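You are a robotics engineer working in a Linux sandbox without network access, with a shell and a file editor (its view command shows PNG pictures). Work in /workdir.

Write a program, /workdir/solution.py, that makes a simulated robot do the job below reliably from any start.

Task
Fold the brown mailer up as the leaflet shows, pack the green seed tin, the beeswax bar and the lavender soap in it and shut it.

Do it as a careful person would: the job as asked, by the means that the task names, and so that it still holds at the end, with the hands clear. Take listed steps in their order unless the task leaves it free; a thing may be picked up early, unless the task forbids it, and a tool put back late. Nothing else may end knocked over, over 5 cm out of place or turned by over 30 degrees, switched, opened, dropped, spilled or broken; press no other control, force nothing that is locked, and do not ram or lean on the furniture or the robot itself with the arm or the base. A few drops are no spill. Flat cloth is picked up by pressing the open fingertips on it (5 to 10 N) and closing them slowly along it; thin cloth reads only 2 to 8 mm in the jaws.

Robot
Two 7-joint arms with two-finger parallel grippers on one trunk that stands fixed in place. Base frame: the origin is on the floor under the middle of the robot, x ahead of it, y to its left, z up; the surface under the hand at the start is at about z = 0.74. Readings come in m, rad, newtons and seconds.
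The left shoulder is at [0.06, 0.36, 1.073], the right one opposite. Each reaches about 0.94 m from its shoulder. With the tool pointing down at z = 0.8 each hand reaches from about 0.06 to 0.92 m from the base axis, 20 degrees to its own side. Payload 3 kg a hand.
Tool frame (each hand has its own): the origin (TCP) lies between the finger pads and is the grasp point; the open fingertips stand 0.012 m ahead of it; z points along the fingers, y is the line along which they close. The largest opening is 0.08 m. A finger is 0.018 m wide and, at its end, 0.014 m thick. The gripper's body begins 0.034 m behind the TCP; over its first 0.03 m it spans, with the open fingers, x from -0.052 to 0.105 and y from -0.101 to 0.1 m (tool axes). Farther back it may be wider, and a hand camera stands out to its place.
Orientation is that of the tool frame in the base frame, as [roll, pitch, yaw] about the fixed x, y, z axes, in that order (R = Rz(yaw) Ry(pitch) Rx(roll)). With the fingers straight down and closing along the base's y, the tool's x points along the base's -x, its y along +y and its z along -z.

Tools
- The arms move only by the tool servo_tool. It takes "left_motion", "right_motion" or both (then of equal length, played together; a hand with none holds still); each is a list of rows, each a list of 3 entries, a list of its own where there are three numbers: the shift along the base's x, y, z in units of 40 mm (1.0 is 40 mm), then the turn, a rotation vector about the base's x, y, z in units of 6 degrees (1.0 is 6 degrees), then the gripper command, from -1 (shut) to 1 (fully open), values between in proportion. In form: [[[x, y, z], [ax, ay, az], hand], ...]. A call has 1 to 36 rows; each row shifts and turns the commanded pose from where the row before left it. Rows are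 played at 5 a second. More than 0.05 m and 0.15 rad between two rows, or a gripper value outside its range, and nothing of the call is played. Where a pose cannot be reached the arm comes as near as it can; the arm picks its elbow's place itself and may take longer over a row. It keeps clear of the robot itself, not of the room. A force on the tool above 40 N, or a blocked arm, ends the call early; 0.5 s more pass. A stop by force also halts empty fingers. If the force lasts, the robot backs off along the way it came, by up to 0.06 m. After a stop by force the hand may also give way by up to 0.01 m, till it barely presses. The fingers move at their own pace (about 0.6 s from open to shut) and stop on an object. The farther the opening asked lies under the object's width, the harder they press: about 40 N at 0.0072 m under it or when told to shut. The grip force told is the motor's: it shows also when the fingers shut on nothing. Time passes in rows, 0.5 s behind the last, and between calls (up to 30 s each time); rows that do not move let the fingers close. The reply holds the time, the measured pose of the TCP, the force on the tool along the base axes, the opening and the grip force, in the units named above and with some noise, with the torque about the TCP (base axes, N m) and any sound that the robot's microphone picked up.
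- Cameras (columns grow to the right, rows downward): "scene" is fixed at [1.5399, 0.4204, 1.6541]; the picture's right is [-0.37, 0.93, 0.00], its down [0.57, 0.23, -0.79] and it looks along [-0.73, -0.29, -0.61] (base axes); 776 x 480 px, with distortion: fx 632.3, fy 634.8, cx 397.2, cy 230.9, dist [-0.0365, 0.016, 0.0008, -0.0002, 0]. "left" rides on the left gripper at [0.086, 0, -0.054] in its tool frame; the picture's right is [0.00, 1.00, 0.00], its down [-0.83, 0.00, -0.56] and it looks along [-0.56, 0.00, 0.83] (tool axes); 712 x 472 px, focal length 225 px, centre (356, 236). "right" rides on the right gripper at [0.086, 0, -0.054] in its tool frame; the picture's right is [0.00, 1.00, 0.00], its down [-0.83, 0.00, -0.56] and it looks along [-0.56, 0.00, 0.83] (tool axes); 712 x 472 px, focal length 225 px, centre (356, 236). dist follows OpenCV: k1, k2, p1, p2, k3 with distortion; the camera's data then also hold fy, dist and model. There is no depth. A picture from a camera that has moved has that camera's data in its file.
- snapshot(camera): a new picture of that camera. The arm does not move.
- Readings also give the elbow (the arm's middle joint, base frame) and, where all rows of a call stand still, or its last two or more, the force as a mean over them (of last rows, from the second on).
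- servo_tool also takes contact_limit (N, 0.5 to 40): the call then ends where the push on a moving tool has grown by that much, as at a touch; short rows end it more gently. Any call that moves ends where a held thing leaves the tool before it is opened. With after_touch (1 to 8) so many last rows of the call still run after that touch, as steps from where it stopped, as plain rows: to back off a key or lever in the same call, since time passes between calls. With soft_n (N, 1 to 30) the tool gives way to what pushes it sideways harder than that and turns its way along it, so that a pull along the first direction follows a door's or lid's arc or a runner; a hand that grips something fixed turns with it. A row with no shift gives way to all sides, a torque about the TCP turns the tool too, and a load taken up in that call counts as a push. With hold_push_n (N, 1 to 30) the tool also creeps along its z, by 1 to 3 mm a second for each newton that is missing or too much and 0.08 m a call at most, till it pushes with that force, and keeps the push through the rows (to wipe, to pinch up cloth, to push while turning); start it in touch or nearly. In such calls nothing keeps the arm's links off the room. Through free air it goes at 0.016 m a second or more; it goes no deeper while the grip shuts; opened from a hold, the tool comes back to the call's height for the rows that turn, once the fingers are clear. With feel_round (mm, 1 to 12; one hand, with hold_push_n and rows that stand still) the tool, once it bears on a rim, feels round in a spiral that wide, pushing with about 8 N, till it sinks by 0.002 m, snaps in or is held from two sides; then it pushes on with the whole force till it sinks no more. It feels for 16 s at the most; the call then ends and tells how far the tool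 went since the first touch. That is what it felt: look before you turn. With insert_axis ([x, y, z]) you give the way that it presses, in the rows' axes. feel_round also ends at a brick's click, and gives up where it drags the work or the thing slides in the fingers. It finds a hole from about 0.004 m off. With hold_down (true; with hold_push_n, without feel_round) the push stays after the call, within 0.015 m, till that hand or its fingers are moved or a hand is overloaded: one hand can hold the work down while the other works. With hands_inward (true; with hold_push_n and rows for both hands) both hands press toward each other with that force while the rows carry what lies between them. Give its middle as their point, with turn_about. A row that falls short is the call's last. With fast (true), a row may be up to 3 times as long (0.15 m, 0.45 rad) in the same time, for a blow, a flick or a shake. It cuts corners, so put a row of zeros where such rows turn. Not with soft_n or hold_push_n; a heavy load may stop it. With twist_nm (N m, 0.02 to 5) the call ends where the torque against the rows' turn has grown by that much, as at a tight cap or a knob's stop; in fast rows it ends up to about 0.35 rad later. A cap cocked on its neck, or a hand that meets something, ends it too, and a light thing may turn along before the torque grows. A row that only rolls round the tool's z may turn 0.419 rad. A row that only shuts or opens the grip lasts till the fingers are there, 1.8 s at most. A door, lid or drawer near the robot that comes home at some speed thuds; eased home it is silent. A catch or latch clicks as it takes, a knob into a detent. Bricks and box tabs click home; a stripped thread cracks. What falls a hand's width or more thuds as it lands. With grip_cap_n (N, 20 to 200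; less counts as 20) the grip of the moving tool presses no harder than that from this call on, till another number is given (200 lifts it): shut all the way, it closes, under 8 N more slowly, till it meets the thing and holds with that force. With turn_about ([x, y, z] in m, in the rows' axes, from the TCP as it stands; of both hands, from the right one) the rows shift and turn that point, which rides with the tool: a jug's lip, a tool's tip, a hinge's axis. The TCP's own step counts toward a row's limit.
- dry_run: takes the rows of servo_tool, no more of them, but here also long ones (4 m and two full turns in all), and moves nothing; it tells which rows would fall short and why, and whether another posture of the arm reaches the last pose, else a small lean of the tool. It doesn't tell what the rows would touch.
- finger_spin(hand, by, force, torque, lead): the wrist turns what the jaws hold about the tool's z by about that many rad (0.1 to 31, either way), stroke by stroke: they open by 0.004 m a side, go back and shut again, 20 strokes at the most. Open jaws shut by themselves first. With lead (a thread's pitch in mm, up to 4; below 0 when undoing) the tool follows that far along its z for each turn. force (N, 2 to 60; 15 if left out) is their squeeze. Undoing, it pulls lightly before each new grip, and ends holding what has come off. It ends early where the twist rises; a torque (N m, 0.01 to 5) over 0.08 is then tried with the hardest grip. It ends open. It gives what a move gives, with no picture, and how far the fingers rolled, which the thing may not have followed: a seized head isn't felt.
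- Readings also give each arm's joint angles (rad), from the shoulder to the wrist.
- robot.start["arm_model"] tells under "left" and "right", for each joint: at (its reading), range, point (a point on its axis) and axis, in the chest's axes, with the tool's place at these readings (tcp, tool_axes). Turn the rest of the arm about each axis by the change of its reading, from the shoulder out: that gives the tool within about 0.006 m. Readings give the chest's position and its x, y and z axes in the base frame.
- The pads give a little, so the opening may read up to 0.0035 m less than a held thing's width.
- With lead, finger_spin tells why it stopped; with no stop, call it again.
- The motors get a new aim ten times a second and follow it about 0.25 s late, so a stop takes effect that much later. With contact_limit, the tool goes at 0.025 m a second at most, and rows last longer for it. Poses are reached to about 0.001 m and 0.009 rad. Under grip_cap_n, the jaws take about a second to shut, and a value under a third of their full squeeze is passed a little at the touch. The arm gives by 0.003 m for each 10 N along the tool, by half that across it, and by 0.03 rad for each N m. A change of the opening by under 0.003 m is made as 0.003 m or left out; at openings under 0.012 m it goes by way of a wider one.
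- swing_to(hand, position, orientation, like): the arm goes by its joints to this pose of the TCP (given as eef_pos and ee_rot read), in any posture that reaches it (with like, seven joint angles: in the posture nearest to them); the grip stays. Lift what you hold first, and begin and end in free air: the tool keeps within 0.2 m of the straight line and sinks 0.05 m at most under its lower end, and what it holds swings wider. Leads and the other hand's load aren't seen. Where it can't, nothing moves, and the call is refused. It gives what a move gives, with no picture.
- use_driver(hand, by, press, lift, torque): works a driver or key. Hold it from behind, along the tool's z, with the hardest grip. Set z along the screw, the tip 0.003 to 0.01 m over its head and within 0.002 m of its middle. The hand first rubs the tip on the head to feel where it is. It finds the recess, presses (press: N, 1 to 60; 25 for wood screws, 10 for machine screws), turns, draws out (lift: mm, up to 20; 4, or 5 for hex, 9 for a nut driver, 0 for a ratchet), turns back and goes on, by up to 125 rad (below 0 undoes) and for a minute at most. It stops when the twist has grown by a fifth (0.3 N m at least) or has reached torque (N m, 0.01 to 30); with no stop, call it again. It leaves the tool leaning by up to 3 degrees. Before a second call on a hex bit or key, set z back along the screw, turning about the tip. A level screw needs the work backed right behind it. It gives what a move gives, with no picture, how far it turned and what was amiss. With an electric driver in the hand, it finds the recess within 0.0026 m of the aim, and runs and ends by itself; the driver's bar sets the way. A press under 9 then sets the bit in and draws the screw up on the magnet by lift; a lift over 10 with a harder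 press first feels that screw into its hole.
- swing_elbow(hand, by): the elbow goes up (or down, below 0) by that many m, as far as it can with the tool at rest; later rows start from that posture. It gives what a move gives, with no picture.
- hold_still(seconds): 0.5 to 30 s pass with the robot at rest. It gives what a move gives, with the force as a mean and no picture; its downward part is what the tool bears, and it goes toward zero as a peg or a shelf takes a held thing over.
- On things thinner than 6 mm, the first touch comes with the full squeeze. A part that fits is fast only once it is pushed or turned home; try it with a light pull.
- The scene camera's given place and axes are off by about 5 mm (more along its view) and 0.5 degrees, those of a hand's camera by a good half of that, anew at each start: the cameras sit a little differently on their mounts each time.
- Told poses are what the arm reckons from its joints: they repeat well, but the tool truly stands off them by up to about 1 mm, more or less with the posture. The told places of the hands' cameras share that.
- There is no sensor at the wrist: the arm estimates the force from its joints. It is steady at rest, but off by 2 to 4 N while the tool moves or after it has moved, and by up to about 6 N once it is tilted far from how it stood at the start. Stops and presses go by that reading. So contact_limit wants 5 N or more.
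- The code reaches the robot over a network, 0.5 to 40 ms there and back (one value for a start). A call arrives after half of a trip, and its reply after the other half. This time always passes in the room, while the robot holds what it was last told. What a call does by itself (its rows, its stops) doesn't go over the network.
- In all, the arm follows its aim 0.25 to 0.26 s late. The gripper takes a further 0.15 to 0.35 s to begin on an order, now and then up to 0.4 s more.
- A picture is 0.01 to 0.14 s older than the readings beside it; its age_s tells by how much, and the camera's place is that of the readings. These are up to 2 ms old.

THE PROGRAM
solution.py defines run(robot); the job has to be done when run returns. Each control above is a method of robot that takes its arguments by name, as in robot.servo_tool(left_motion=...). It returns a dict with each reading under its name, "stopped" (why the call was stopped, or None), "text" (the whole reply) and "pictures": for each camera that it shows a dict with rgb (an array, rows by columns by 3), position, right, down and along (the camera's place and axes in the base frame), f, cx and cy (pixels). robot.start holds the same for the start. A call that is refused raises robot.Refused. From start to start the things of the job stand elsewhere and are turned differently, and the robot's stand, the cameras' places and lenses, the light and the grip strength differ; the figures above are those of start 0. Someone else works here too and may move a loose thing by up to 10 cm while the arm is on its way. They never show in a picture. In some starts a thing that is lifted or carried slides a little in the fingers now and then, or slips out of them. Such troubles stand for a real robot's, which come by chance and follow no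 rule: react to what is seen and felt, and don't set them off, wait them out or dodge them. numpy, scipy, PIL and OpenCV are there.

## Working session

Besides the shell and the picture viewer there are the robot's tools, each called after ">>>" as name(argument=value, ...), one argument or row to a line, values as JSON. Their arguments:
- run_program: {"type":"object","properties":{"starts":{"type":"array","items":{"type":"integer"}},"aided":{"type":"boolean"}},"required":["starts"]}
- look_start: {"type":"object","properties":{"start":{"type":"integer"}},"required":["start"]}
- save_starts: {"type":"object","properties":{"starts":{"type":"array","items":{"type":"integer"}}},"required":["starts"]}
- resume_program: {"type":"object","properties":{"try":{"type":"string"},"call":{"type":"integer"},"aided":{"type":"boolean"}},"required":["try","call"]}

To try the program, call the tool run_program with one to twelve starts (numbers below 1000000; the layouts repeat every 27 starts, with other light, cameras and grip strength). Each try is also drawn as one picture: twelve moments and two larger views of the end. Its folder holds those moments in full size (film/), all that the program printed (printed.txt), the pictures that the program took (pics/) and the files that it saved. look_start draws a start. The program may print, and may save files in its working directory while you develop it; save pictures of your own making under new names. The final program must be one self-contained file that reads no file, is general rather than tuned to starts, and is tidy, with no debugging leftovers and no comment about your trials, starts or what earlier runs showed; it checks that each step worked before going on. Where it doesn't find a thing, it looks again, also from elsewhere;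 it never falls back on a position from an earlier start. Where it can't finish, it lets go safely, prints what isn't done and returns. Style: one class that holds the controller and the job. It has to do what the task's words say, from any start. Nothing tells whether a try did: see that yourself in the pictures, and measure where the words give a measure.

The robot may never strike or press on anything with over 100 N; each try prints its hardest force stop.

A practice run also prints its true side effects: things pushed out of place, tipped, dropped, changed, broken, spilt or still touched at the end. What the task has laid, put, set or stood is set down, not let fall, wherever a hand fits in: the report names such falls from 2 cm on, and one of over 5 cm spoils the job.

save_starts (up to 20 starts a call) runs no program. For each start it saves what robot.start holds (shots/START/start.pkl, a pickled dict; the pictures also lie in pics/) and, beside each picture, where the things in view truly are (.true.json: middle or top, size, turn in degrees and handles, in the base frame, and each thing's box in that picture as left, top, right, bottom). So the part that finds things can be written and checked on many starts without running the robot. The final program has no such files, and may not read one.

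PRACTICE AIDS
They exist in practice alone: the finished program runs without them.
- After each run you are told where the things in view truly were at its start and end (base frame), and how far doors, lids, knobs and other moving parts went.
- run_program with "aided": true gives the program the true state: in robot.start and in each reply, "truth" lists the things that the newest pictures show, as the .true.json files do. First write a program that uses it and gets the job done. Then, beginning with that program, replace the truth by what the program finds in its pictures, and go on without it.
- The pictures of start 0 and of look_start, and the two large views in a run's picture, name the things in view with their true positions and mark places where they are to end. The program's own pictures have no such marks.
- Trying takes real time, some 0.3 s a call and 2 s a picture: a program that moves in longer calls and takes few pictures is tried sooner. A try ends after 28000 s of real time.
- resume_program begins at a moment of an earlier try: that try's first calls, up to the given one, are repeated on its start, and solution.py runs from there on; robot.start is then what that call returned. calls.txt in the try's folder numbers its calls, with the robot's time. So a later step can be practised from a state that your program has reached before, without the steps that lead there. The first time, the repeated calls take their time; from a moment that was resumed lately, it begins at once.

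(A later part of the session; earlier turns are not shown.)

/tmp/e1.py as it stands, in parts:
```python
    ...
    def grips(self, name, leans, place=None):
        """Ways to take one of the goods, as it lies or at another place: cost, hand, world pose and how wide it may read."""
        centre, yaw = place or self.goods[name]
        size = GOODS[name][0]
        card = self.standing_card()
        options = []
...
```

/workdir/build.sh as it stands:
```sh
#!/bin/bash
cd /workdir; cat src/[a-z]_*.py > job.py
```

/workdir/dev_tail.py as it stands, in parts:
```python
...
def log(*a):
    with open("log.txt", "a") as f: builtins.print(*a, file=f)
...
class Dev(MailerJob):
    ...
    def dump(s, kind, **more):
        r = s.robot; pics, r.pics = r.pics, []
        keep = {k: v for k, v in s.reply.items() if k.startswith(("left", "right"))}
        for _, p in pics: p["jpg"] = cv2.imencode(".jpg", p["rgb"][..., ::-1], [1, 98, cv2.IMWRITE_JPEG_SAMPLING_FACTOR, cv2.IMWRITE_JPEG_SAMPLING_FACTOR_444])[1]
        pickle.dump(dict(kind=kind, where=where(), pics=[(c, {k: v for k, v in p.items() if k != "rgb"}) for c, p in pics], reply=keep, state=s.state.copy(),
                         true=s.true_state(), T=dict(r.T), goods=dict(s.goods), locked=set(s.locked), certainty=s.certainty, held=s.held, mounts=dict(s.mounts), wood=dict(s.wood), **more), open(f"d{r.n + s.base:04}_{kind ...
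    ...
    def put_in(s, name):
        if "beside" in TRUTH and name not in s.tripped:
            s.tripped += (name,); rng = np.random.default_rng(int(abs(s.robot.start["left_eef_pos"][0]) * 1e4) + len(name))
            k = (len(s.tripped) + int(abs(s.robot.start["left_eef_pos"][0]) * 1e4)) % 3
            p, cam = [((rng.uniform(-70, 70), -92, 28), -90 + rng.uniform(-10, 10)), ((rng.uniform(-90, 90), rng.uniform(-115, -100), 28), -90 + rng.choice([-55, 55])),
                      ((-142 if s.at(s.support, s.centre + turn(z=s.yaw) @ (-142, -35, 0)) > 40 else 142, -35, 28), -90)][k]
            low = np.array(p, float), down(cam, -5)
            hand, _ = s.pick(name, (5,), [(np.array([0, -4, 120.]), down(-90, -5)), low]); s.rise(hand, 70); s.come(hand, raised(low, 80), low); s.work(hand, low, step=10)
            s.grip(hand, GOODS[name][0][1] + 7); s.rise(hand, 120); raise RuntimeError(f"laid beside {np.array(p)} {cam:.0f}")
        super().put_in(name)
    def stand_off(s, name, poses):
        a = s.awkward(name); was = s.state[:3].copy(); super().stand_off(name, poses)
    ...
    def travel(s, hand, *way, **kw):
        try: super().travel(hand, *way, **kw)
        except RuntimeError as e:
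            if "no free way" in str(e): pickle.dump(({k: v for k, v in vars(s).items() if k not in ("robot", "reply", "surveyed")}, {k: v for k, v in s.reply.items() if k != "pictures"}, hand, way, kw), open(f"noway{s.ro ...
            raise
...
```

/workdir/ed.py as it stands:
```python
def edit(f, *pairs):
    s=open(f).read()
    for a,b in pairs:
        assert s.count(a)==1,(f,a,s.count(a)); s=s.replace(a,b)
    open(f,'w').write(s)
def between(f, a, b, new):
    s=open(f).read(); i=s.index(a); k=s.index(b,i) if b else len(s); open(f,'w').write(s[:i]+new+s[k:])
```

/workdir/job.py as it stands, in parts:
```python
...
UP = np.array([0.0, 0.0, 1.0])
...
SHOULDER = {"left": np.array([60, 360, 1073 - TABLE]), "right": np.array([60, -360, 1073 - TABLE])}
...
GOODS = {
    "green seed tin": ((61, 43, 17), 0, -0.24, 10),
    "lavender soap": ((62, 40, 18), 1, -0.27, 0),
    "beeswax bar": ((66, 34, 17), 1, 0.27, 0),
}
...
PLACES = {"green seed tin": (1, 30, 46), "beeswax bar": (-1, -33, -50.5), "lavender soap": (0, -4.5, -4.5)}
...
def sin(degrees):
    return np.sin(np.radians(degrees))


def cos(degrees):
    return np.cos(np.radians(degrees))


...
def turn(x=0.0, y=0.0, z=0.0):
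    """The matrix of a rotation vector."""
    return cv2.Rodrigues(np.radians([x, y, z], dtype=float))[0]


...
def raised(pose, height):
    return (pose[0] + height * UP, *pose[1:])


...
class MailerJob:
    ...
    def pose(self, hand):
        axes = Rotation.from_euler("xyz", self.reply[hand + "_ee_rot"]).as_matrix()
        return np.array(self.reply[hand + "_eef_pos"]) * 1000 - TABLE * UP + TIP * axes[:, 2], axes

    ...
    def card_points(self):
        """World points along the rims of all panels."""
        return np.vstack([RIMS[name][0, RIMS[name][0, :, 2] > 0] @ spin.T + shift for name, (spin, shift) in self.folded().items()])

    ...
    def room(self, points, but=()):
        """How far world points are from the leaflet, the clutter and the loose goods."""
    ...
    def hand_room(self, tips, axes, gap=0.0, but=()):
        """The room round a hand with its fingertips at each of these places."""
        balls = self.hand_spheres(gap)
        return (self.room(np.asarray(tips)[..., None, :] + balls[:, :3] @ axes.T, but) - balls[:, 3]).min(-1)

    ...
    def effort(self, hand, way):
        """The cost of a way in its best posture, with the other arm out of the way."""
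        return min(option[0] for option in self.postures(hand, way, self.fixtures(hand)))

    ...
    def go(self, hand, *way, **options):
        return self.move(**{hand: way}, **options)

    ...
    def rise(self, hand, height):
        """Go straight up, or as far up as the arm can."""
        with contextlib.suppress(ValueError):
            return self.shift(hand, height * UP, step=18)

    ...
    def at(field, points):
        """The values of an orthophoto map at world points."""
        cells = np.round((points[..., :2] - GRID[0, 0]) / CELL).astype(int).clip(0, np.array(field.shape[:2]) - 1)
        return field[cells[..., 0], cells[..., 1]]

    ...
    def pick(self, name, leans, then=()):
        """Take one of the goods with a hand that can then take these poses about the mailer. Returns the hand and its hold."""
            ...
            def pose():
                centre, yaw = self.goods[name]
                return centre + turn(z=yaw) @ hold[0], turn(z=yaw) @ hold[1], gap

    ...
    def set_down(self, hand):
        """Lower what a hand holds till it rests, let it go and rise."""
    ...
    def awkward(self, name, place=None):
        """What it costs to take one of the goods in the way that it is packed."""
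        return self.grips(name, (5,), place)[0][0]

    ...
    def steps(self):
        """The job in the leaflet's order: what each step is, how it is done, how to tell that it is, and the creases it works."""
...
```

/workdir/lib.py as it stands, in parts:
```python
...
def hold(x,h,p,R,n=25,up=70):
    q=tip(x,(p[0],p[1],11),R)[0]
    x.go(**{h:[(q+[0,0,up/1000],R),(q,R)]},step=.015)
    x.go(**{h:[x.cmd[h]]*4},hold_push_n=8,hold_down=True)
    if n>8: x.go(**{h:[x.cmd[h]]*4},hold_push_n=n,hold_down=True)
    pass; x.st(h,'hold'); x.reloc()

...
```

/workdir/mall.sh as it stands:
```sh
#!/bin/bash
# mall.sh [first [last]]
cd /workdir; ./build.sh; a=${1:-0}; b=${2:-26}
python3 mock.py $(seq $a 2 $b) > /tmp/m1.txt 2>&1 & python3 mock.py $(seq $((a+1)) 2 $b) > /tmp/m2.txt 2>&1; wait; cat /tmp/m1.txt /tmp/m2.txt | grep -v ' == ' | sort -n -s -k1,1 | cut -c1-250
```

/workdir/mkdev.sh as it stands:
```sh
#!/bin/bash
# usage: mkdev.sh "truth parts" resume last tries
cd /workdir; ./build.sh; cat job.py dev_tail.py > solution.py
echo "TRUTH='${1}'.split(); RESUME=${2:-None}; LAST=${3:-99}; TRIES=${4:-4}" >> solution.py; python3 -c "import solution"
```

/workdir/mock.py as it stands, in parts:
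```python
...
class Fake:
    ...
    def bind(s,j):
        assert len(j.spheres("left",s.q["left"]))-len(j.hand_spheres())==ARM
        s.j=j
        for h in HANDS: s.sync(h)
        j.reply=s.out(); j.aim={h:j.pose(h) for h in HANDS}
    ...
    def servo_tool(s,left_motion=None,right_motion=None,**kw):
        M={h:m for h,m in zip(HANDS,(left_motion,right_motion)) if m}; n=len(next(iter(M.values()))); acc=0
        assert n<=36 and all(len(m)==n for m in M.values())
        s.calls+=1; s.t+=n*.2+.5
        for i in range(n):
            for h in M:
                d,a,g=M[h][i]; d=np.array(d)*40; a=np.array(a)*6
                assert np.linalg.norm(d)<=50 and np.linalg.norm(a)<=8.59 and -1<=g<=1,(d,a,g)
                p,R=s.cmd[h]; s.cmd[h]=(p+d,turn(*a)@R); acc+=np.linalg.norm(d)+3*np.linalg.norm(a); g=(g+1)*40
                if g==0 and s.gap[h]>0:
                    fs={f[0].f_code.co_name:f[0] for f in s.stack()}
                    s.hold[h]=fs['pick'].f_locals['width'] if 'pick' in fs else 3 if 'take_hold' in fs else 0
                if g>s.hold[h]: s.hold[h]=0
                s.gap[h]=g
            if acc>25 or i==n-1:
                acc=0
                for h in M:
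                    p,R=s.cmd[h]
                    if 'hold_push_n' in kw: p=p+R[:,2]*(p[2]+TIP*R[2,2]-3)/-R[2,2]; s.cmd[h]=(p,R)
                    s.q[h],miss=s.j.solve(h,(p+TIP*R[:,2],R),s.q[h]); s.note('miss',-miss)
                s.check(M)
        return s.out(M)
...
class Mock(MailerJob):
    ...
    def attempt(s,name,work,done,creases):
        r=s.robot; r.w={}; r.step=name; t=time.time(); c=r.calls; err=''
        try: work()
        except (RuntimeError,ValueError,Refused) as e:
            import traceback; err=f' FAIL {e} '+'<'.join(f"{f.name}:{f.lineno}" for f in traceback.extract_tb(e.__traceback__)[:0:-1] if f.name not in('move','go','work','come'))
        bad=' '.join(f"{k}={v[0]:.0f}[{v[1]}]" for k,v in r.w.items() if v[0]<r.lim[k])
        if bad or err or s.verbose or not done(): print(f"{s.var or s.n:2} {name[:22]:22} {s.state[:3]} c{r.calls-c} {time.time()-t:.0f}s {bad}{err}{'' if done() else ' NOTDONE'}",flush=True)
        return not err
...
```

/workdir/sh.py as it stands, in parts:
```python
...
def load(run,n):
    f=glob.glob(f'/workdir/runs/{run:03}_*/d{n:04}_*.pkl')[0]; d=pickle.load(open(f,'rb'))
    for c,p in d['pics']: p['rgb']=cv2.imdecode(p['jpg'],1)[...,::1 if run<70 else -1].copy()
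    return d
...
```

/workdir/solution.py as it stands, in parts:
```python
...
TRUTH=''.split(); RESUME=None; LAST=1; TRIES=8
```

```bash
cd /workdir && sed -i "s/edit('\([a-z_]*\)',/edit('src\/\1.py',/" /tmp/e1.py && PYTHONPATH=.:$PYTHONPATH python3 /tmp/e1.py && sed -i "s/fs\['pick'\].f_locals\['width'\]/(fs['pick'].f_locals['least']+5.5)/; s/fs={f\[0\].f_code.co_name:f\[0\] for f in s.stack()}/fs={f[0].f_code.co_name:f[0] for f in s.stack()[::-1]}/" mock.py && cat > mock2.py <<'E'
# packing with one good moved by up to 100 mm toward the worst place; state after folding is cached
from mock import *
import copy, job
job.print=lambda *a:None
def folded(n):
    f=f'/tmp/folded{n}.pkl'
    r=Fake(pickle.load(open(f'shots/{n}/start.pkl','rb'))); j=Mock(r); j.n=n; j.var=0; j.looks=0; j.verbose=False; r.bind(j)
    if not os.path.exists(f):
        for st in list(j.steps())[:13]: j.attempt(*st)
        pickle.dump(({k:v for k,v in vars(j).items() if k!='robot'},{k:v for k,v in vars(r).items() if k not in('j','start')}),open(f,'wb'))
    a,b=pickle.load(open(f,'rb')); vars(j).update(a); vars(r).update(b); return j,r
if __name__=='__main__':
  Fake.trace=tuple(a[2:] for a in sys.argv if a.startswith('-t')); Fake.step=''
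  for v in [int(a) for a in sys.argv[1:] if a.isdigit()]:
    n=v%27; j,r=folded(n); g=np.random.default_rng(v); k=g.integers(3); name=list(PLACES)[k]
    for other in list(PLACES)[:k]: del j.goods[other]
    c0,y0=j.goods[name]; best=[]
    for _ in range(40):
        a=g.uniform(0,360); c=c0+g.uniform(40,100)*np.array([cos(a),sin(a),0]); y=y0+g.uniform(-20,20)
        if min(j.room(c,[name])-8,j.at(j.support,c)+8,np.linalg.norm(j.card_points()[:,:2]-c[:2],axis=1).min())>42: best.append((j.awkward(name,(c,y)),c,y))
    bad=[b for b in best if b[0]>55]
    if not bad: print(v,name,'never awkward of',len(best)); continue
    a,c,y=bad[0]; j.goods[name]=c,y; j.stowed.discard(name); j.verbose=True
    st=MailerJob.stow
    def stow(name,j=j):
        gr=j.grips(name,(0,-15,-28,-36,-42))[0]; st(j,name); print(f'     stow grip cost {gr[0]:.0f} room {j.hand_room(*gr[2],but=[name]):.0f} ->',j.goods[name][0],f'awkward {j.awkward(name):.0f}')
    j.stow=stow
    print(v,name,f'{len(bad)}/{len(best)} awkward {a:.0f} at',c,f'room {j.room(c,GOODS):.0f}/{j.room(c,[name]):.0f}'); j.attempt(*list(j.steps())[13+k])
E
./build.sh; (timeout 560 python3 mock2.py $(seq 0 2 26) > /tmp/p1.txt 2>&1 & timeout 560 python3 mock2.py $(seq 1 2 25) > /tmp/p2.txt 2>&1; wait); cat /tmp/p1.txt /tmp/p2.txt | cut -c1-260
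```

```text
 0 standing both walls up [564. -12.   0.] c22 1s limb=13[Lbulge-Rbulge fold_walls:1590]
0 lavender soap never awkward of 19
2 lavender soap never awkward of 39
 4 standing both walls up [660.  19.  -0.] c31 1s room=3[fold_walls:1596]
4 lavender soap never awkward of 17
 6 locking the right wall [613.  95. -90.] c43 0s limb=16[Lbulge-Rbulge roll_side:1694]
6 beeswax bar never awkward of 16
8 lavender soap never awkward of 32
10 lavender soap never awkward of 29
12 beeswax bar never awkward of 33
14 standing both walls up [559. -29.   0.] c22 1s limb=12[Lbulge-Rbulge fold_walls:1590]
14 green seed tin never awkward of 6
16 beeswax bar never awkward of 29
18 lavender soap never awkward of 21
20 locking the right wall [613.  97. -90.] c43 1s limb=17[Lbulge-Rbulge roll_side:1694]
20 lavender soap never awkward of 19
22 standing both walls up [572. -25.   0.] c22 1s limb=13[Lbulge-Rbulge fold_walls:1590]
22 lavender soap never awkward of 35
24 standing both walls up [553.   1.   0.] c22 1s limb=15[Lbulge-Rbulge fold_walls:1590]
24 beeswax bar never awkward of 32
26 lavender soap never awkward of 36
 1 standing both walls up [558. -28.   0.] c22 1s limb=12[Lbulge-Rbulge fold_walls:1590]
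1 beeswax bar never awkward of 16
 3 standing both walls up [553. -21.  -0.] c22 1s limb=13[Lbulge-Rbulge fold_walls:1590]
3 lavender soap never awkward of 30
5 lavender soap never awkward of 30
7 lavender soap never awkward of 30
9 beeswax bar never awkward of 20
11 green seed tin never awkward of 19
13 lavender soap never awkward of 15
15 lavender soap never awkward of 39
17 standing both walls up [561.  -6.   0.] c22 1s limb=14[Lbulge-Rbulge fold_walls:1590]
17 lavender soap never awkward of 14
19 beeswax bar never awkward of 38
21 green seed tin never awkward of 18
23 green seed tin never awkward of 17
25 beeswax bar 5/14 awkward 116 at [ 303. -108.    0.] room 88/88
     stow grip cost 8 room 35 -> [292. -62.   0.] awkward 3
25 packing the beeswax ba [ 553.  305. -100.] c29 2s 
```

```bash
cd /workdir && sed -i "s/g.uniform(40,100)/g.uniform(40,100 if v<54 else 200)/; s/k=g.integers(3)/k=g.integers(2) if v<54 else g.integers(3)/; s/range(40):/range(70):/" mock2.py && (timeout 560 python3 mock2.py $(seq 28 2 100) > /tmp/p1.txt 2>&1 & timeout 560 python3 mock2.py $(seq 27 2 101) > /tmp/p2.txt 2>&1; wait); cat /tmp/p1.txt /tmp/p2.txt | grep -c never;  cat /tmp/p1.txt /tmp/p2.txt | grep -v never | cut -c1-230
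```

```text
29
30 green seed tin 3/13 awkward 98 at [ 296. -277.    0.] room 53/53
     stow grip cost 8 room 15 -> [ 252. -174.    0.] awkward 2
 3 packing the green seed [613.  87. -90.] c28 2s 
50 beeswax bar 7/53 awkward 160 at [ 433. -457.    0.] room 75/75
     stow grip cost 8 room 22 -> [ 396. -394.    0.] awkward 2
23 packing the beeswax ba [589. -17. -90.] c31 3s 
52 beeswax bar 6/16 awkward 119 at [336. -87.   0.] room 54/54
     stow grip cost 13 room 13 -> [296. -86.   0.] awkward 2
25 packing the beeswax ba [ 553.  305. -100.] c31 2s 
56 beeswax bar 1/37 awkward 102 at [482.  34.   0.] room 225/138
Traceback (most recent call last):
  File "/workdir/mock2.py", line 28, in <module>
    print(v,name,f'{len(bad)}/{len(best)} awkward {a:.0f} at',c,f'room {j.room(c,GOODS):.0f}/{j.room(c,[name]):.0f}'); j.attempt(*list(j.steps())[13+k])
                                                                                                                       ~~~~~~~~~^^^^^^^^^^^^^^^^^^^^^^^^
  File "/workdir/mock.py", line 120, in attempt
    try: work()
         ~~~~^^
  File "/workdir/job.py", line 1187, in pack
    self.put_in(name)
    ~~~~~~~~~~~^^^^^^
  File "/workdir/job.py", line 1213, in put_in
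    hand, _ = self.pick(name, (5,), [over, low, *slide[:2], *out[1:]])
              ~~~~~~~~~^^^^^^^^^^^^^^^^^^^^^^^^^^^^^^^^^^^^^^^^^^^^^^^
  File "/workdir/job.py", line 1061, in pick
    self.stand_off(name, dict.fromkeys(HANDS, then))
    ~~~~~~~~~~~~~~^^^^^^^^^^^^^^^^^^^^^^^^^^^^^^^^^^
  File "/workdir/job.py", line 1201, in stand_off
    self.carry(*self.first_free(stations))
    ~~~~~~~~~~^^^^^^^^^^^^^^^^^^^^^^^^^^^^
  File "/workdir/job.py", line 1371, in carry
    self.take_hold(hand, hold, *way, ahead=22)
    ~~~~~~~~~~~~~~^^^^^^^^^^^^^^^^^^^^^^^^^^^^
  File "/workdir/job.py", line 1320, in take_hold
    self.grip(hand, 0)
    ~~~~~~~~~^^^^^^^^^
  File "/workdir/job.py", line 454, in grip
    self.go(hand, (*self.aim[hand], gap), grip_cap_n=force)
    ~~~~~~~^^^^^^^^^^^^^^^^^^^^^^^^^^^^^^^^^^^^^^^^^^^^^^^^
  File "/workdir/job.py", line 437, in go
    return self.move(**{hand: way}, **options)
           ~~~~~~~~~^^^^^^^^^^^^^^^^^^^^^^^^^^
  File "/workdir/job.py", line 409, in move
    self.heed(self.robot.servo_tool(**{hand + "_motion": rows[hand][first:first + 36] for hand in rows}, **options))
              ~~~~~~~~~~~~~~~~~~~~~^^^^^^^^^^^^^^^^^^^^^^^^^^^^^^^^^^^^^^^^^^^^^^^^^^^^^^^^^^^^^^^^^^^^^^^^^^^^^^^^
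  File "/workdir/mock.py", line 64, in servo_tool
    s.hold[h]=(fs['pick'].f_locals['least']+5.5) if 'pick' in fs else 3 if 'take_hold' in fs else 0
               ~~~~~~~~~~~~~~~~~~~^^^^^^^^^
KeyError: "local variable ''least'' is not defined"
39 beeswax bar 1/55 awkward 68 at [828. 590.   0.] room 64/64
     stow grip cost 27 room 23 -> [760. 506.   0.] awkward 2
12 packing the beeswax ba [632.  96. -90.] c30 2s 
49 green seed tin 4/17 awkward 121 at [ 304. -244.    0.] room 50/50
     stow grip cost 8 room 13 -> [ 256. -190.    0.] awkward 2
22 packing the green seed [625.  47. -90.] c28 2s 
55 lavender soap 1/46 awkward 76 at [ 349. -282.    0.] room 80/80
     stow grip cost 8 room 25 -> [ 336. -222.    0.] awkward 2
 1 packing the lavender s [649.  56. -90.] c27 2s 
57 green seed tin 1/13 awkward 114 at [ 292. -340.    0.] room 60/60
     stow grip cost 11 room 13 -> [ 256. -302.    0.] awkward 2
 3 packing the green seed [613.  87. -90.] c29 3s 
71 lavender soap 3/25 awkward 90 at [439.  50.   0.] room 266/266
Traceback (most recent call last):
  File "/workdir/mock2.py", line 28, in <module>
    print(v,name,f'{len(bad)}/{len(best)} awkward {a:.0f} at',c,f'room {j.room(c,GOODS):.0f}/{j.room(c,[name]):.0f}'); j.attempt(*list(j.steps())[13+k])
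                                                                                                                       ~~~~~~~~~^^^^^^^^^^^^^^^^^^^^^^^^
  File "/workdir/mock.py", line 120, in attempt
    try: work()
         ~~~~^^
  File "/workdir/job.py", line 1187, in pack
    self.put_in(name)
    ~~~~~~~~~~~^^^^^^
  File "/workdir/job.py", line 1213, in put_in
    hand, _ = self.pick(name, (5,), [over, low, *slide[:2], *out[1:]])
              ~~~~~~~~~^^^^^^^^^^^^^^^^^^^^^^^^^^^^^^^^^^^^^^^^^^^^^^^
  File "/workdir/job.py", line 1061, in pick
    self.stand_off(name, dict.fromkeys(HANDS, then))
    ~~~~~~~~~~~~~~^^^^^^^^^^^^^^^^^^^^^^^^^^^^^^^^^^
  File "/workdir/job.py", line 1201, in stand_off
    self.carry(*self.first_free(stations))
    ~~~~~~~~~~^^^^^^^^^^^^^^^^^^^^^^^^^^^^
  File "/workdir/job.py", line 1371, in carry
    self.take_hold(hand, hold, *way, ahead=22)
    ~~~~~~~~~~~~~~^^^^^^^^^^^^^^^^^^^^^^^^^^^^
  File "/workdir/job.py", line 1320, in take_hold
    self.grip(hand, 0)
    ~~~~~~~~~^^^^^^^^^
  File "/workdir/job.py", line 454, in grip
    self.go(hand, (*self.aim[hand], gap), grip_cap_n=force)
    ~~~~~~~^^^^^^^^^^^^^^^^^^^^^^^^^^^^^^^^^^^^^^^^^^^^^^^^
  File "/workdir/job.py", line 437, in go
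    return self.move(**{hand: way}, **options)
           ~~~~~~~~~^^^^^^^^^^^^^^^^^^^^^^^^^^
  File "/workdir/job.py", line 409, in move
    self.heed(self.robot.servo_tool(**{hand + "_motion": rows[hand][first:first + 36] for hand in rows}, **options))
              ~~~~~~~~~~~~~~~~~~~~~^^^^^^^^^^^^^^^^^^^^^^^^^^^^^^^^^^^^^^^^^^^^^^^^^^^^^^^^^^^^^^^^^^^^^^^^^^^^^^^^
  File "/workdir/mock.py", line 64, in servo_tool
    s.hold[h]=(fs['pick'].f_locals['least']+5.5) if 'pick' in fs else 3 if 'take_hold' in fs else 0
               ~~~~~~~~~~~~~~~~~~~^^^^^^^^^
KeyError: "local variable ''least'' is not defined"
```

```bash
cd /workdir && sed -i "s/s.hold\[h\]=(fs\['pick'\].f_locals\['least'\]+5.5) if 'pick' in fs else 3 if 'take_hold' in fs else 0/s.hold[h]=3 if 'take_hold' in fs else 0 if 'carry' in fs or 'pick' not in fs else fs['pick'].f_locals['least']+5.5/" mock.py && (timeout 570 python3 mock2.py $(seq 56 2 140) > /tmp/p1.txt 2>&1 & timeout 570 python3 mock2.py $(seq 71 2 151) > /tmp/p2.txt 2>&1; wait); cat /tmp/p1.txt /tmp/p2.txt | grep -c never;  cat /tmp/p1.txt /tmp/p2.txt | grep -v never | cut -c1-200 | awk '/awkward.*at/{printf "\n"} {printf "%s |",$0}' | sed 's/  */ /g; s/packing the [a-z ]*//; s/\. / /g; s/ 0\.\]/]/g' | cut -c1-290
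```

```text
49

56 beeswax bar 1/37 awkward 102 at [482 34] room 225/138 | 2 [ 661 48 -100.] c33 2s |
58 beeswax bar 3/52 awkward 307 at [901 351] room 59/59 | stow grip cost 16 room 43 -> [744 430] awkward 2 | 4 [656 91 -90.] c30 2s |
60 green seed tin 3/51 awkward 95 at [517 -4] room 214/194 | 6 [697 60 -90.] c32 2s |
66 lavender soap 15/25 awkward 183 at [850 -83] room 117/117 | stow grip cost 8 room 116 -> [ 712 -118] awkward 2 |12 [632 96 -90.] c27 2s |
70 beeswax bar 4/32 awkward 108 at [457 137] room 262/174 |16 [ 637 129 -100.] c31 2s |
78 lavender soap 2/25 awkward 100 at [423 44] room 257/257 |24 [ 601 48 -100.] c30 2s |
102 beeswax bar 1/58 awkward 74 at [ 397 -273] room 50/50 | stow grip cost 8 room 37 -> [ 364 -178] awkward 2 |21 [ 613 19 -100.] c28 2s |
104 lavender soap 1/30 awkward 57 at [493 35] room 343/343 |23 [ 613 -161 -90.] c28 2s |
106 beeswax bar 4/25 awkward 191 at [ 339 -103] room 52/52 | stow grip cost 20 room 13 -> [ 296 -102] awkward 28 |25 [ 553 305 -100.] c32 2s |
110 beeswax bar 2/33 awkward 92 at [487 51] room 238/155 | 2 [ 661 36 -100.] c33 2s |
112 green seed tin 16/31 awkward 945 at [931 512] room 60/60 | stow grip cost 82 room 18 -> [744 342] awkward 2 | 4 [656 91 -90.] c32 3s room=2[travel:537<pick:1079<stow:1132<pick:1063<put_in:1213<pack:1187] |
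114 green seed tin 6/54 awkward 78 at [513 -46] room 177/177 | 6 [697 60 -90.] c32 2s |
118 beeswax bar 2/39 awkward 111 at [ 310 -193] room 61/61 | stow grip cost 13 room 13 -> [ 276 -134] awkward 2 |10 [613 232 -90.] c32 2s |
120 green seed tin 5/19 awkward 248 at [580 621] room 59/59 | stow grip cost 21 room 19 -> [580 578] awkward 39 |12 [632 96 -90.] c31 3s room=1[pick:1082<put_in:1213<pack:1187] |
122 lavender soap 3/46 awkward 68 at [477 -50] room 207/207 |14 [661 -5 -90.] c29 2s |
124 lavender soap 3/48 awkward 101 at [549 23] room 158/158 |16 [ 349 153 -100.] c31 2s |
132 lavender soap 1/32 awkward 90 at [435 93] room 296/296 |24 [ 601 25 -100.] c30 2s |
134 lavender soap 1/46 awkward 83 at [468 117] room 280/280 |26 [ 637 66 -100.] c28 2s |
71 lavender soap 3/25 awkward 90 at [439 50] room 266/266 |17 [ 613 30 -100.] c30 2s |
77 green seed tin 1/30 awkward 65 at [ 465 -111] room 226/197 |23 [649 -29 -90.] c33 2s |
79 green seed tin 1/25 awkward 83 at [429 184] room 182/179 |25 [ 601 161 -100.] c32 2s |
91 lavender soap 1/41 awkward 55 at [407 -61] room 51/51 | stow grip cost 8 room 37 -> [288 54] awkward 2 |10 [613 232 -90.] c25 2s |
93 lavender soap 7/22 awkward 87 at [798 4] room 159/159 | stow grip cost 5 room 133 -> [672 -54] awkward 2 |12 [608 180 -90.] c40 3s |
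105 green seed tin 1/28 awkward 73 at [420 15] room 232/128 |24 [ 601 37 -100.] c33 2s |
107 green seed tin 1/31 awkward 78 at [476 30] room 205/135 |26 [ 661 78 -100.] c31 2s |
119 beeswax bar 1/23 awkward 59 at [ 281 -193] room 50/50 | stow grip cost 15 room 11 -> [256 -38] awkward 2 |11 [649 197 -90.] c29 2s |
127 beeswax bar 1/48 awkward 82 at [512 17] room 216/216 |19 [685 68 -90.] c31 2s |
129 beeswax bar 2/56 awkward 103 at [ 547 -119] room 164/164 |21 [ 733 -6 -100.] c34 2s |
131 beeswax bar 6/54 awkward 66 at [ 430 -542] room 97/97 | stow grip cost 8 room 43 -> [ 384 -454] awkward 2 |23 [589 -17 -90.] c30 3s |
133 beeswax bar 4/22 awkward 171 at [ 308 -139] room 85/85 | stow grip cost 8 room 31 -> [292 -62] awkward 2 |25 [ 553 305 -100.] c29 2s |
137 beeswax bar 2/35 awkward 71 at [467 49] room 239/145 | 2 [ 649 72 -100.] c32 2s |
139 beeswax bar 5/51 awkward 117 at [871 328] room 86/86 | stow grip cost 16 room 32 -> [744 430] awkward 2 | 4 [656 91 -90.] c29 3s |
145 beeswax bar 2/42 awkward 76 at [548 91] room 180/180 |10 [733 16 -90.] c33 2s |
147 green seed tin 1/26 awkward 248 at [571 648] room 52/52 | stow grip cost 23 room 13 -> [580 578] awkward 2 |12 [632 96 -90.] c31 3s |
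151 lavender soap 2/48 awkward 98 at [558 -7] room 132/132 |16 [ 577 213 -100.] c31 2s |
```

```bash
cd /workdir && cat > /tmp/e2.py <<'E'
from ed import *
edit('dev_tail.py',
('''        super().put_in(name)
''','''        if "blocked" in TRUTH and name not in s.tripped:
            s.tripped += (name,); rng = np.random.default_rng(int(abs(s.robot.start["left_eef_pos"][0]) * 1e4) + len(name)); g = s.grips
            s.grips = lambda *a: [o for o in g(*a) if o[3][0] > 50 and o[1] == "right"]
            try: hand, hold = s.pick(name, (0,))
            finally: del s.grips
            for _ in range(20000):
                c, y = np.array([rng.uniform(240, 520), rng.uniform(-500, 100), 0]), rng.uniform(0, 360); pose = c + turn(z=y) @ hold[0], turn(z=y) @ hold[1]
                if 48 < s.room(c) < 85 and s.at(s.support, c) > 42 and np.linalg.norm((c - SHOULDER[hand])[:2]) > 270 and np.linalg.norm(c - s.centre) > 240 \\
                        and min(s.hand_room(pose[0] + h * UP, pose[1], 80) for h in (0, 70)) > 14 and s.awkward(name, (c, y)) > 75 and s.effort(hand, [raised(pose, 70), pose]) < 60: break
            else: s.set_down(hand); raise RuntimeError("no blocked place")
            s.rise(hand, 70); s.travel(hand, raised(pose, 70), pose); s.go(hand, raised(pose, 10), step=10); s.set_down(hand); raise RuntimeError(f"laid at {c} {y:.0f}")
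        super().put_in(name)
    def stow(s, name):
        log(f"STOW {name} at {s.goods[name][0]} awkward {s.awkward(name):.0f}"); super().stow(name); log(f"STOWED at {s.goods[name][0]} awkward {s.awkward(name):.0f}")
'''))
E
PYTHONPATH=.:$PYTHONPATH python3 /tmp/e2.py && time ./mall.sh 2>&1 | grep -v "limb=1[0-9]\[Lbulge-Rbulge [a-z_:0-9]*\]$"; ./mkdev.sh "blocked" None 15 8
```

```text
 4 standing both walls up [660.  19.  -0.] c31 1s room=3[fold_walls:1596]
real	4m29.833s
user	8m29.361s
sys	0m0.863s
```

>>> run_program(
  starts=[146,159,160,49],
  aided=true,
)

```text
start 146: the program ran to its end; ended at 1240 s after 754 calls; force stops 0; side effects: none; picture: runs/104_start146/film.png
truly, at the start (base frame, m): brown mailer middle [0.576, 0.144, 0.741], turned 179.0 degrees; green seed tin middle [0.823, -0.004, 0.748], turned -89.0 degrees; brown mailer inside top [0.576, 0.14, 0.743], turned 179.0 degrees; beeswax bar middle [0.896, 0.141, 0.748], turned 151.0 degrees; lavender soap middle [0.303, 0.074, 0.749], turned 75.0 degrees; mailer leaflet middle [0.539, -0.228, 0.873], turned 173.0 degrees; brown mailer right lid wing middle [0.47, -0.014, 0.741], turned to 0.0 degrees (shut 90.0, open 0.0); brown mailer front wall middle [0.577, 0.224, 0.741], turned to 0.0 degrees (shut 90.0, open 0.0); brown mailer right back ear middle [0.462, 0.067, 0.741], turned to 0.0 degrees (shut 90.0, open 0.0); brown mailer tuck flap middle [0.572, -0.09, 0.741], turned to -0.0 degrees (shut 90.0, open 0.0); brown mailer lid middle [0.573, -0.015, 0.741], turned to -0.0 degrees (shut 90.0, open 0.0); brown mailer right front ear middle [0.465, 0.225, 0.741], turned to -0.0 degrees (shut 90.0, open 0.0); brown mailer left front ear middle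 [0.69, 0.221, 0.741], turned to -0.0 degrees (shut 90.0, open 0.0); brown mailer right wall top middle [0.421, 0.147, 0.741], turned to -0.0 degrees (shut 90.0, open 0.0); brown mailer right inner wall middle [0.39, 0.147, 0.741], turned to -0.0 degrees (shut 90.0, open 0.0); brown mailer back wall middle [0.575, 0.063, 0.741], turned to -0.0 degrees (shut 90.0, open 0.0)
truly, at the end (base frame, m): brown mailer middle [0.644, 0.201, 0.741], turned -88.0 degrees; green seed tin middle [0.647, 0.154, 0.751], turned -177.0 degrees; brown mailer inside top [0.648, 0.201, 0.743], turned -88.0 degrees; beeswax bar middle [0.644, 0.253, 0.751], turned -179.0 degrees; lavender soap middle [0.644, 0.205, 0.752], turned 3.0 degrees; brown mailer tuck flap middle [0.723, 0.204, 0.914], turned to 51.4 degrees (shut 90.0, open 0.0); brown mailer lid middle [0.715, 0.204, 0.845], turned to -23.4 degrees (shut 90.0, open 0.0); brown mailer right lid wing middle [0.699, 0.122, 0.854], turned to 93.9 degrees (shut 90.0, open 0.0); brown mailer left lid wing middle [0.693, 0.283, 0.854], turned to 94.6 degrees (shut 90.0, open 0.0); brown mailer front wall middle [0.592, 0.199, 0.77], turned to 89.5 degrees (shut 90.0, open 0.0); brown mailer right wall top middle [0.648, 0.111, 0.8], turned to 88.6 degrees (shut 90.0, open 0.0); brown mailer left wall top middle [0.64, 0.291, 0.799], turned to 90.8 degrees (shut 90.0, open 0.0); brown mailer back wall middle [0.695, 0.203, 0.771], turned to 90.1 degrees (shut 90.0, open 0.0); brown mailer right inner wall middle [0.647, 0.114, 0.771], turned to 90.7 degrees (shut 90.0, open 0.0); brown mailer left inner wall middle [0.64, 0.287, 0.771], turned to 88.5 degrees (shut 90.0, open 0.0); brown mailer right outer wall middle [0.648, 0.107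, 0.771], turned to 89.5 degrees (shut 90.0, open 0.0)
truly, parts that move: brown mailer right lid wing turns from 90 (shut) to 0 (open) degrees: 0 at the start, -1 to 157.7 on the way, 93.9 at the end; brown mailer front wall turns from 90 (shut) to 0 (open) degrees: 0 at the start, 0 to 144.5 on the way, 89.5 at the end; brown mailer right back ear turns from 90 (shut) to 0 (open) degrees: 0 at the start, -46.6 to 165.8 on the way, 89.5 at the end; brown mailer tuck flap turns from 90 (shut) to 0 (open) degrees: -0 at the start, -1.1 to 88.7 on the way, 51.4 at the end; brown mailer lid turns from 90 (shut) to 0 (open) degrees: -0 at the start, -47.7 to 1 on the way, -23.4 at the end; brown mailer right front ear turns from 90 (shut) to 0 (open) degrees: -0 at the start, -18.2 to 162.5 on the way, 89.5 at the end; brown mailer left front ear turns from 90 (shut) to 0 (open) degrees: -0 at the start, -18.2 to 161.3 on the way, 89.5 at the end; brown mailer right wall top turns from 90 (shut) to 0 (open) degrees: -0 at the start, -0.1 to 98.7 on the way, 88.6 at the end
packing the green seed tin: laid at [280.1 -81.5   0. ] 235
packing the beeswax bar: laid at [283.3 -92.8   0. ] 39
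packing the lavender soap: laid at [262.3 -97.9   0. ] 242
Not done: shutting the lid

start 159: the program ran to its end; ended at 1179 s after 689 calls; force stops 1, the hardest at 40 N; side effects: none; picture: runs/104_start159/film.png
truly, at the start (base frame, m): brown mailer middle [0.573, -0.05, 0.741], turned 29.0 degrees; green seed tin middle [0.815, 0.108, 0.748], turned -62.0 degrees; brown mailer inside top [0.571, -0.047, 0.743], turned 29.0 degrees; beeswax bar middle [0.866, -0.021, 0.748], turned 130.0 degrees; lavender soap middle [0.274, 0.087, 0.749], turned 59.0 degrees; mailer leaflet middle [0.569, -0.328, 0.873], turned -169.0 degrees; brown mailer front wall middle [0.611, -0.12, 0.741], turned to 0.0 degrees (shut 90.0, open 0.0); brown mailer left front ear middle [0.512, -0.173, 0.741], turned to -0.0 degrees (shut 90.0, open 0.0); brown mailer right lid wing middle [0.587, 0.14, 0.741], turned to 0.0 degrees (shut 90.0, open 0.0); brown mailer right front ear middle [0.709, -0.065, 0.741], turned to -0.0 degrees (shut 90.0, open 0.0); brown mailer tuck flap middle [0.46, 0.156, 0.741], turned to -0.0 degrees (shut 90.0, open 0.0); brown mailer left outer wall middle [0.465, -0.109, 0.741], turned to -0.0 degrees (shut 90.0, open 0.0); brown mailer left wall top middle [0.437, -0.124, 0.741], turned to -0.0 degrees (shut 90.0, open 0.0); brown mailer lid middle [0.496, 0.09, 0.741], turned to -0.0 degrees (shut 90.0, open 0.0); brown mailer left inner wall middle [0.409, -0.14, 0.741], turned to -0.0 degrees (shut 90.0, open 0.0); brown mailer right back ear middle [0.633, 0.073, 0.741], turned to 0.0 degrees (shut 90.0, open 0.0)
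truly, at the end (base frame, m): brown mailer middle [0.598, 0.098, 0.741], turned -98.0 degrees; green seed tin middle [0.594, 0.05, 0.751], turned -7.0 degrees; brown mailer inside top [0.602, 0.097, 0.743], turned -98.0 degrees; beeswax bar middle [0.606, 0.148, 0.751], turned -8.0 degrees; lavender soap middle [0.601, 0.103, 0.752], turned -8.0 degrees; brown mailer tuck flap middle [0.674, 0.087, 0.914], turned to 51.1 degrees (shut 90.0, open 0.0); brown mailer lid middle [0.668, 0.088, 0.846], turned to -21.7 degrees (shut 90.0, open 0.0); brown mailer left lid wing middle [0.66, 0.17, 0.854], turned to 94.5 degrees (shut 90.0, open 0.0); brown mailer right lid wing middle [0.638, 0.011, 0.854], turned to 94.3 degrees (shut 90.0, open 0.0); brown mailer front wall middle [0.546, 0.105, 0.77], turned to 89.5 degrees (shut 90.0, open 0.0); brown mailer left wall top middle [0.61, 0.187, 0.8], turned to 89.4 degrees (shut 90.0, open 0.0); brown mailer right wall top middle [0.585, 0.008, 0.8], turned to 90.4 degrees (shut 90.0, open 0.0); brown mailer back wall middle [0.649, 0.091, 0.771], turned to 89.4 degrees (shut 90.0, open 0.0); brown mailer left inner wall middle [0.609, 0.183, 0.771], turned to 89.9 degrees (shut 90.0, open 0.0); brown mailer right inner wall middle [0.586, 0.012, 0.771], turned to 88.9 degrees (shut 90.0, open 0.0); brown mailer left outer wall middle [0.61, 0.19, 0.771], turned to 89.5 degrees (shut 90.0, open 0.0)
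truly, parts that move: brown mailer front wall turns from 90 (shut) to 0 (open) degrees: 0 at the start, 0 to 145.2 on the way, 89.5 at the end; brown mailer left front ear turns from 90 (shut) to 0 (open) degrees: -0 at the start, -20.1 to 161.3 on the way, 89.5 at the end; brown mailer right lid wing turns from 90 (shut) to 0 (open) degrees: 0 at the start, -1.2 to 158.3 on the way, 94.3 at the end; brown mailer right front ear turns from 90 (shut) to 0 (open) degrees: -0 at the start, -20.1 to 164 on the way, 89.5 at the end; brown mailer tuck flap turns from 90 (shut) to 0 (open) degrees: -0 at the start, -3.8 to 88.1 on the way, 51.1 at the end; brown mailer left outer wall turns from 90 (shut) to 0 (open) degrees: -0 at the start, -0 to 90.9 on the way, 89.5 at the end; brown mailer left wall top turns from 90 (shut) to 0 (open) degrees: -0 at the start, -0 to 93.2 on the way, 89.4 at the end; brown mailer lid turns from 90 (shut) to 0 (open) degrees: -0 at the start, -46.9 to 0.6 on the way, -21.7 at the end
packing the green seed tin: no blocked place
packing the beeswax bar: laid at [ 488.6 -182.7    0. ] 191
packing the lavender soap: laid at [ 459.9 -189.7    0. ] 194
Not done: shutting the lid

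start 160: the program ran to its end; ended at 1323 s after 799 calls; force stops 0; side effects: none; picture: runs/104_start160/film.png
truly, at the start (base frame, m): brown mailer middle [0.589, 0.232, 0.741], turned 22.0 degrees; green seed tin middle [0.917, 0.14, 0.748], turned -47.0 degrees; brown mailer inside top [0.588, 0.236, 0.743], turned 22.0 degrees; beeswax bar middle [0.875, 0.278, 0.748], turned -87.0 degrees; lavender soap middle [0.344, 0.261, 0.749], turned -139.0 degrees; mailer leaflet middle [0.602, -0.114, 0.873], turned -177.0 degrees; brown mailer tuck flap middle [0.502, 0.45, 0.741], turned to -0.0 degrees (shut 90.0, open 0.0); brown mailer lid middle [0.53, 0.38, 0.741], turned to -0.0 degrees (shut 90.0, open 0.0); brown mailer left lid wing middle [0.434, 0.342, 0.741], turned to 0.0 degrees (shut 90.0, open 0.0); brown mailer left front ear middle [0.514, 0.117, 0.741], turned to -0.0 degrees (shut 90.0, open 0.0); brown mailer front wall middle [0.619, 0.158, 0.741], turned to 0.0 degrees (shut 90.0, open 0.0); brown mailer right lid wing middle [0.626, 0.419, 0.741], turned to 0.0 degrees (shut 90.0, open 0.0); brown mailer back wall middle [0.559, 0.307, 0.741], turned to -0.0 degrees (shut 90.0, open 0.0); brown mailer left back ear middle [0.456, 0.264, 0.741], turned to 0.0 degrees (shut 90.0, open 0.0); brown mailer left outer wall middle [0.475, 0.187, 0.741], turned to -0.0 degrees (shut 90.0, open 0.0); brown mailer left wall top middle [0.445, 0.175, 0.741], turned to -0.0 degrees (shut 90.0, open 0.0)
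truly, at the end (base frame, m): brown mailer middle [0.535, 0.308, 0.741], turned -100.0 degrees; green seed tin middle [0.526, 0.262, 0.751], turned 169.0 degrees; brown mailer inside top [0.539, 0.307, 0.743], turned -100.0 degrees; beeswax bar middle [0.546, 0.359, 0.751], turned 170.0 degrees; lavender soap middle [0.537, 0.312, 0.752], turned 170.0 degrees; brown mailer tuck flap middle [0.609, 0.295, 0.915], turned to 51.1 degrees (shut 90.0, open 0.0); brown mailer lid middle [0.604, 0.296, 0.846], turned to -20.7 degrees (shut 90.0, open 0.0); brown mailer right lid wing middle [0.571, 0.219, 0.854], turned to 92.6 degrees (shut 90.0, open 0.0); brown mailer left lid wing middle [0.599, 0.379, 0.854], turned to 93.1 degrees (shut 90.0, open 0.0); brown mailer front wall middle [0.484, 0.317, 0.77], turned to 89.5 degrees (shut 90.0, open 0.0); brown mailer right wall top middle [0.519, 0.219, 0.8], turned to 89.4 degrees (shut 90.0, open 0.0); brown mailer left wall top middle [0.551, 0.397, 0.8], turned to 90.1 degrees (shut 90.0, open 0.0); brown mailer back wall middle [0.586, 0.299, 0.771], turned to 89.5 degrees (shut 90.0, open 0.0); brown mailer right inner wall middle [0.52, 0.223, 0.771], turned to 89.9 degrees (shut 90.0, open 0.0); brown mailer left inner wall middle [0.55, 0.393, 0.771], turned to 89.2 degrees (shut 90.0, open 0.0); brown mailer right outer wall middle [0.519, 0.216, 0.771], turned to 89.5 degrees (shut 90.0, open 0.0)
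truly, parts that move: brown mailer tuck flap turns from 90 (shut) to 0 (open) degrees: -0 at the start, -1.3 to 88.1 on the way, 51.1 at the end; brown mailer lid turns from 90 (shut) to 0 (open) degrees: -0 at the start, -46.2 to 1.1 on the way, -20.7 at the end; brown mailer left lid wing turns from 90 (shut) to 0 (open) degrees: 0 at the start, -0.2 to 157.4 on the way, 93.1 at the end; brown mailer left front ear turns from 90 (shut) to 0 (open) degrees: -0 at the start, -18.7 to 163.9 on the way, 89.5 at the end; brown mailer front wall turns from 90 (shut) to 0 (open) degrees: 0 at the start, -0.1 to 144.7 on the way, 89.5 at the end; brown mailer right lid wing turns from 90 (shut) to 0 (open) degrees: 0 at the start, -1.4 to 157.1 on the way, 92.6 at the end; brown mailer back wall turns from 90 (shut) to 0 (open) degrees: -0 at the start, -0 to 153.5 on the way, 89.5 at the end; brown mailer left back ear turns from 90 (shut) to 0 (open) degrees: 0 at the start, -48.7 to 161.5 on the way, 89.4 at the end
creasing the back wall: the fingers came down on the card
packing the green seed tin: laid at [495.6  33.4   0. ] 1
packing the beeswax bar: laid at [322.6 -37.7   0. ] 222
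packing the lavender soap: laid at [315.  -69.5   0. ] 278
Not done: shutting the lid

start 49: the program ran to its end; ended at 1231 s after 757 calls; force stops 0; side effects: none; picture: runs/104_start49/film.png
truly, at the start (base frame, m): brown mailer middle [0.56, -0.015, 0.741], turned 165.0 degrees; green seed tin middle [0.812, 0.056, 0.748], turned -166.0 degrees; brown mailer inside top [0.558, -0.019, 0.743], turned 165.0 degrees; beeswax bar middle [0.827, -0.177, 0.748], turned -148.0 degrees; lavender soap middle [0.308, -0.119, 0.749], turned -3.0 degrees; mailer leaflet middle [0.553, -0.383, 0.873], turned 175.0 degrees; brown mailer tuck flap middle [0.499, -0.242, 0.741], turned to -0.0 degrees (shut 90.0, open 0.0); brown mailer lid middle [0.518, -0.169, 0.741], turned to -0.0 degrees (shut 90.0, open 0.0); brown mailer right lid wing middle [0.419, -0.143, 0.741], turned to 0.0 degrees (shut 90.0, open 0.0); brown mailer left lid wing middle [0.618, -0.196, 0.741], turned to 0.0 degrees (shut 90.0, open 0.0); brown mailer back wall middle [0.539, -0.093, 0.741], turned to -0.0 degrees (shut 90.0, open 0.0); brown mailer right front ear middle [0.471, 0.09, 0.741], turned to -0.0 degrees (shut 90.0, open 0.0); brown mailer right back ear middle [0.43, -0.063, 0.741], turned to 0.0 degrees (shut 90.0, open 0.0); brown mailer left back ear middle [0.648, -0.121, 0.741], turned to 0.0 degrees (shut 90.0, open 0.0); brown mailer front wall middle [0.58, 0.062, 0.741], turned to 0.0 degrees (shut 90.0, open 0.0); brown mailer right outer wall middle [0.441, 0.016, 0.741], turned to -0.0 degrees (shut 90.0, open 0.0)
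truly, at the end (base frame, m): brown mailer middle [0.654, 0.029, 0.741], turned -90.0 degrees; green seed tin middle [0.656, -0.018, 0.751], turned 0.0 degrees; brown mailer inside top [0.658, 0.029, 0.743], turned -90.0 degrees; beeswax bar middle [0.656, 0.08, 0.751], turned 180.0 degrees; lavender soap middle [0.655, 0.034, 0.752], turned 180.0 degrees; brown mailer tuck flap middle [0.728, 0.029, 0.915], turned to 51.3 degrees (shut 90.0, open 0.0); brown mailer lid middle [0.724, 0.029, 0.846], turned to -20.8 degrees (shut 90.0, open 0.0); brown mailer left lid wing middle [0.704, 0.11, 0.854], turned to 90.8 degrees (shut 90.0, open 0.0); brown mailer right lid wing middle [0.704, -0.053, 0.854], turned to 91.7 degrees (shut 90.0, open 0.0); brown mailer front wall middle [0.603, 0.029, 0.77], turned to 89.6 degrees (shut 90.0, open 0.0); brown mailer left wall top middle [0.655, 0.119, 0.8], turned to 89.3 degrees (shut 90.0, open 0.0); brown mailer right wall top middle [0.654, -0.061, 0.8], turned to 89.0 degrees (shut 90.0, open 0.0); brown mailer back wall middle [0.706, 0.029, 0.771], turned to 90.0 degrees (shut 90.0, open 0.0); brown mailer left inner wall middle [0.655, 0.115, 0.771], turned to 89.9 degrees (shut 90.0, open 0.0); brown mailer right inner wall middle [0.654, -0.057, 0.771], turned to 90.2 degrees (shut 90.0, open 0.0); brown mailer left outer wall middle [0.655, 0.122, 0.771], turned to 89.5 degrees (shut 90.0, open 0.0)
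truly, parts that move: brown mailer tuck flap turns from 90 (shut) to 0 (open) degrees: -0 at the start, -1 to 88.6 on the way, 51.3 at the end; brown mailer lid turns from 90 (shut) to 0 (open) degrees: -0 at the start, -46.1 to 1 on the way, -20.8 at the end; brown mailer right lid wing turns from 90 (shut) to 0 (open) degrees: 0 at the start, -0.7 to 155.9 on the way, 91.7 at the end; brown mailer left lid wing turns from 90 (shut) to 0 (open) degrees: 0 at the start, 0 to 152.5 on the way, 90.8 at the end; brown mailer back wall turns from 90 (shut) to 0 (open) degrees: -0 at the start, -0 to 150.6 on the way, 90 at the end; brown mailer right front ear turns from 90 (shut) to 0 (open) degrees: -0 at the start, -19.9 to 164.5 on the way, 89.5 at the end; brown mailer right back ear turns from 90 (shut) to 0 (open) degrees: 0 at the start, -38.3 to 161.9 on the way, 89.5 at the end; brown mailer left back ear turns from 90 (shut) to 0 (open) degrees: 0 at the start, -38.3 to 162 on the way, 89.6 at the end
packing the green seed tin: a pose is out of reach
packing the beeswax bar: laid at [ 478.8 -221.4    0. ] 185
packing the beeswax bar: stopped (left hand): the held thing left the tool; the commanded pose is now the measured one
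packing the lavender soap: no free way for the right hand
packing the lavender soap: stopped in row 4 (left hand): the held thing left the tool; the commanded pose is now the measured one
Not done: shutting the lid
```

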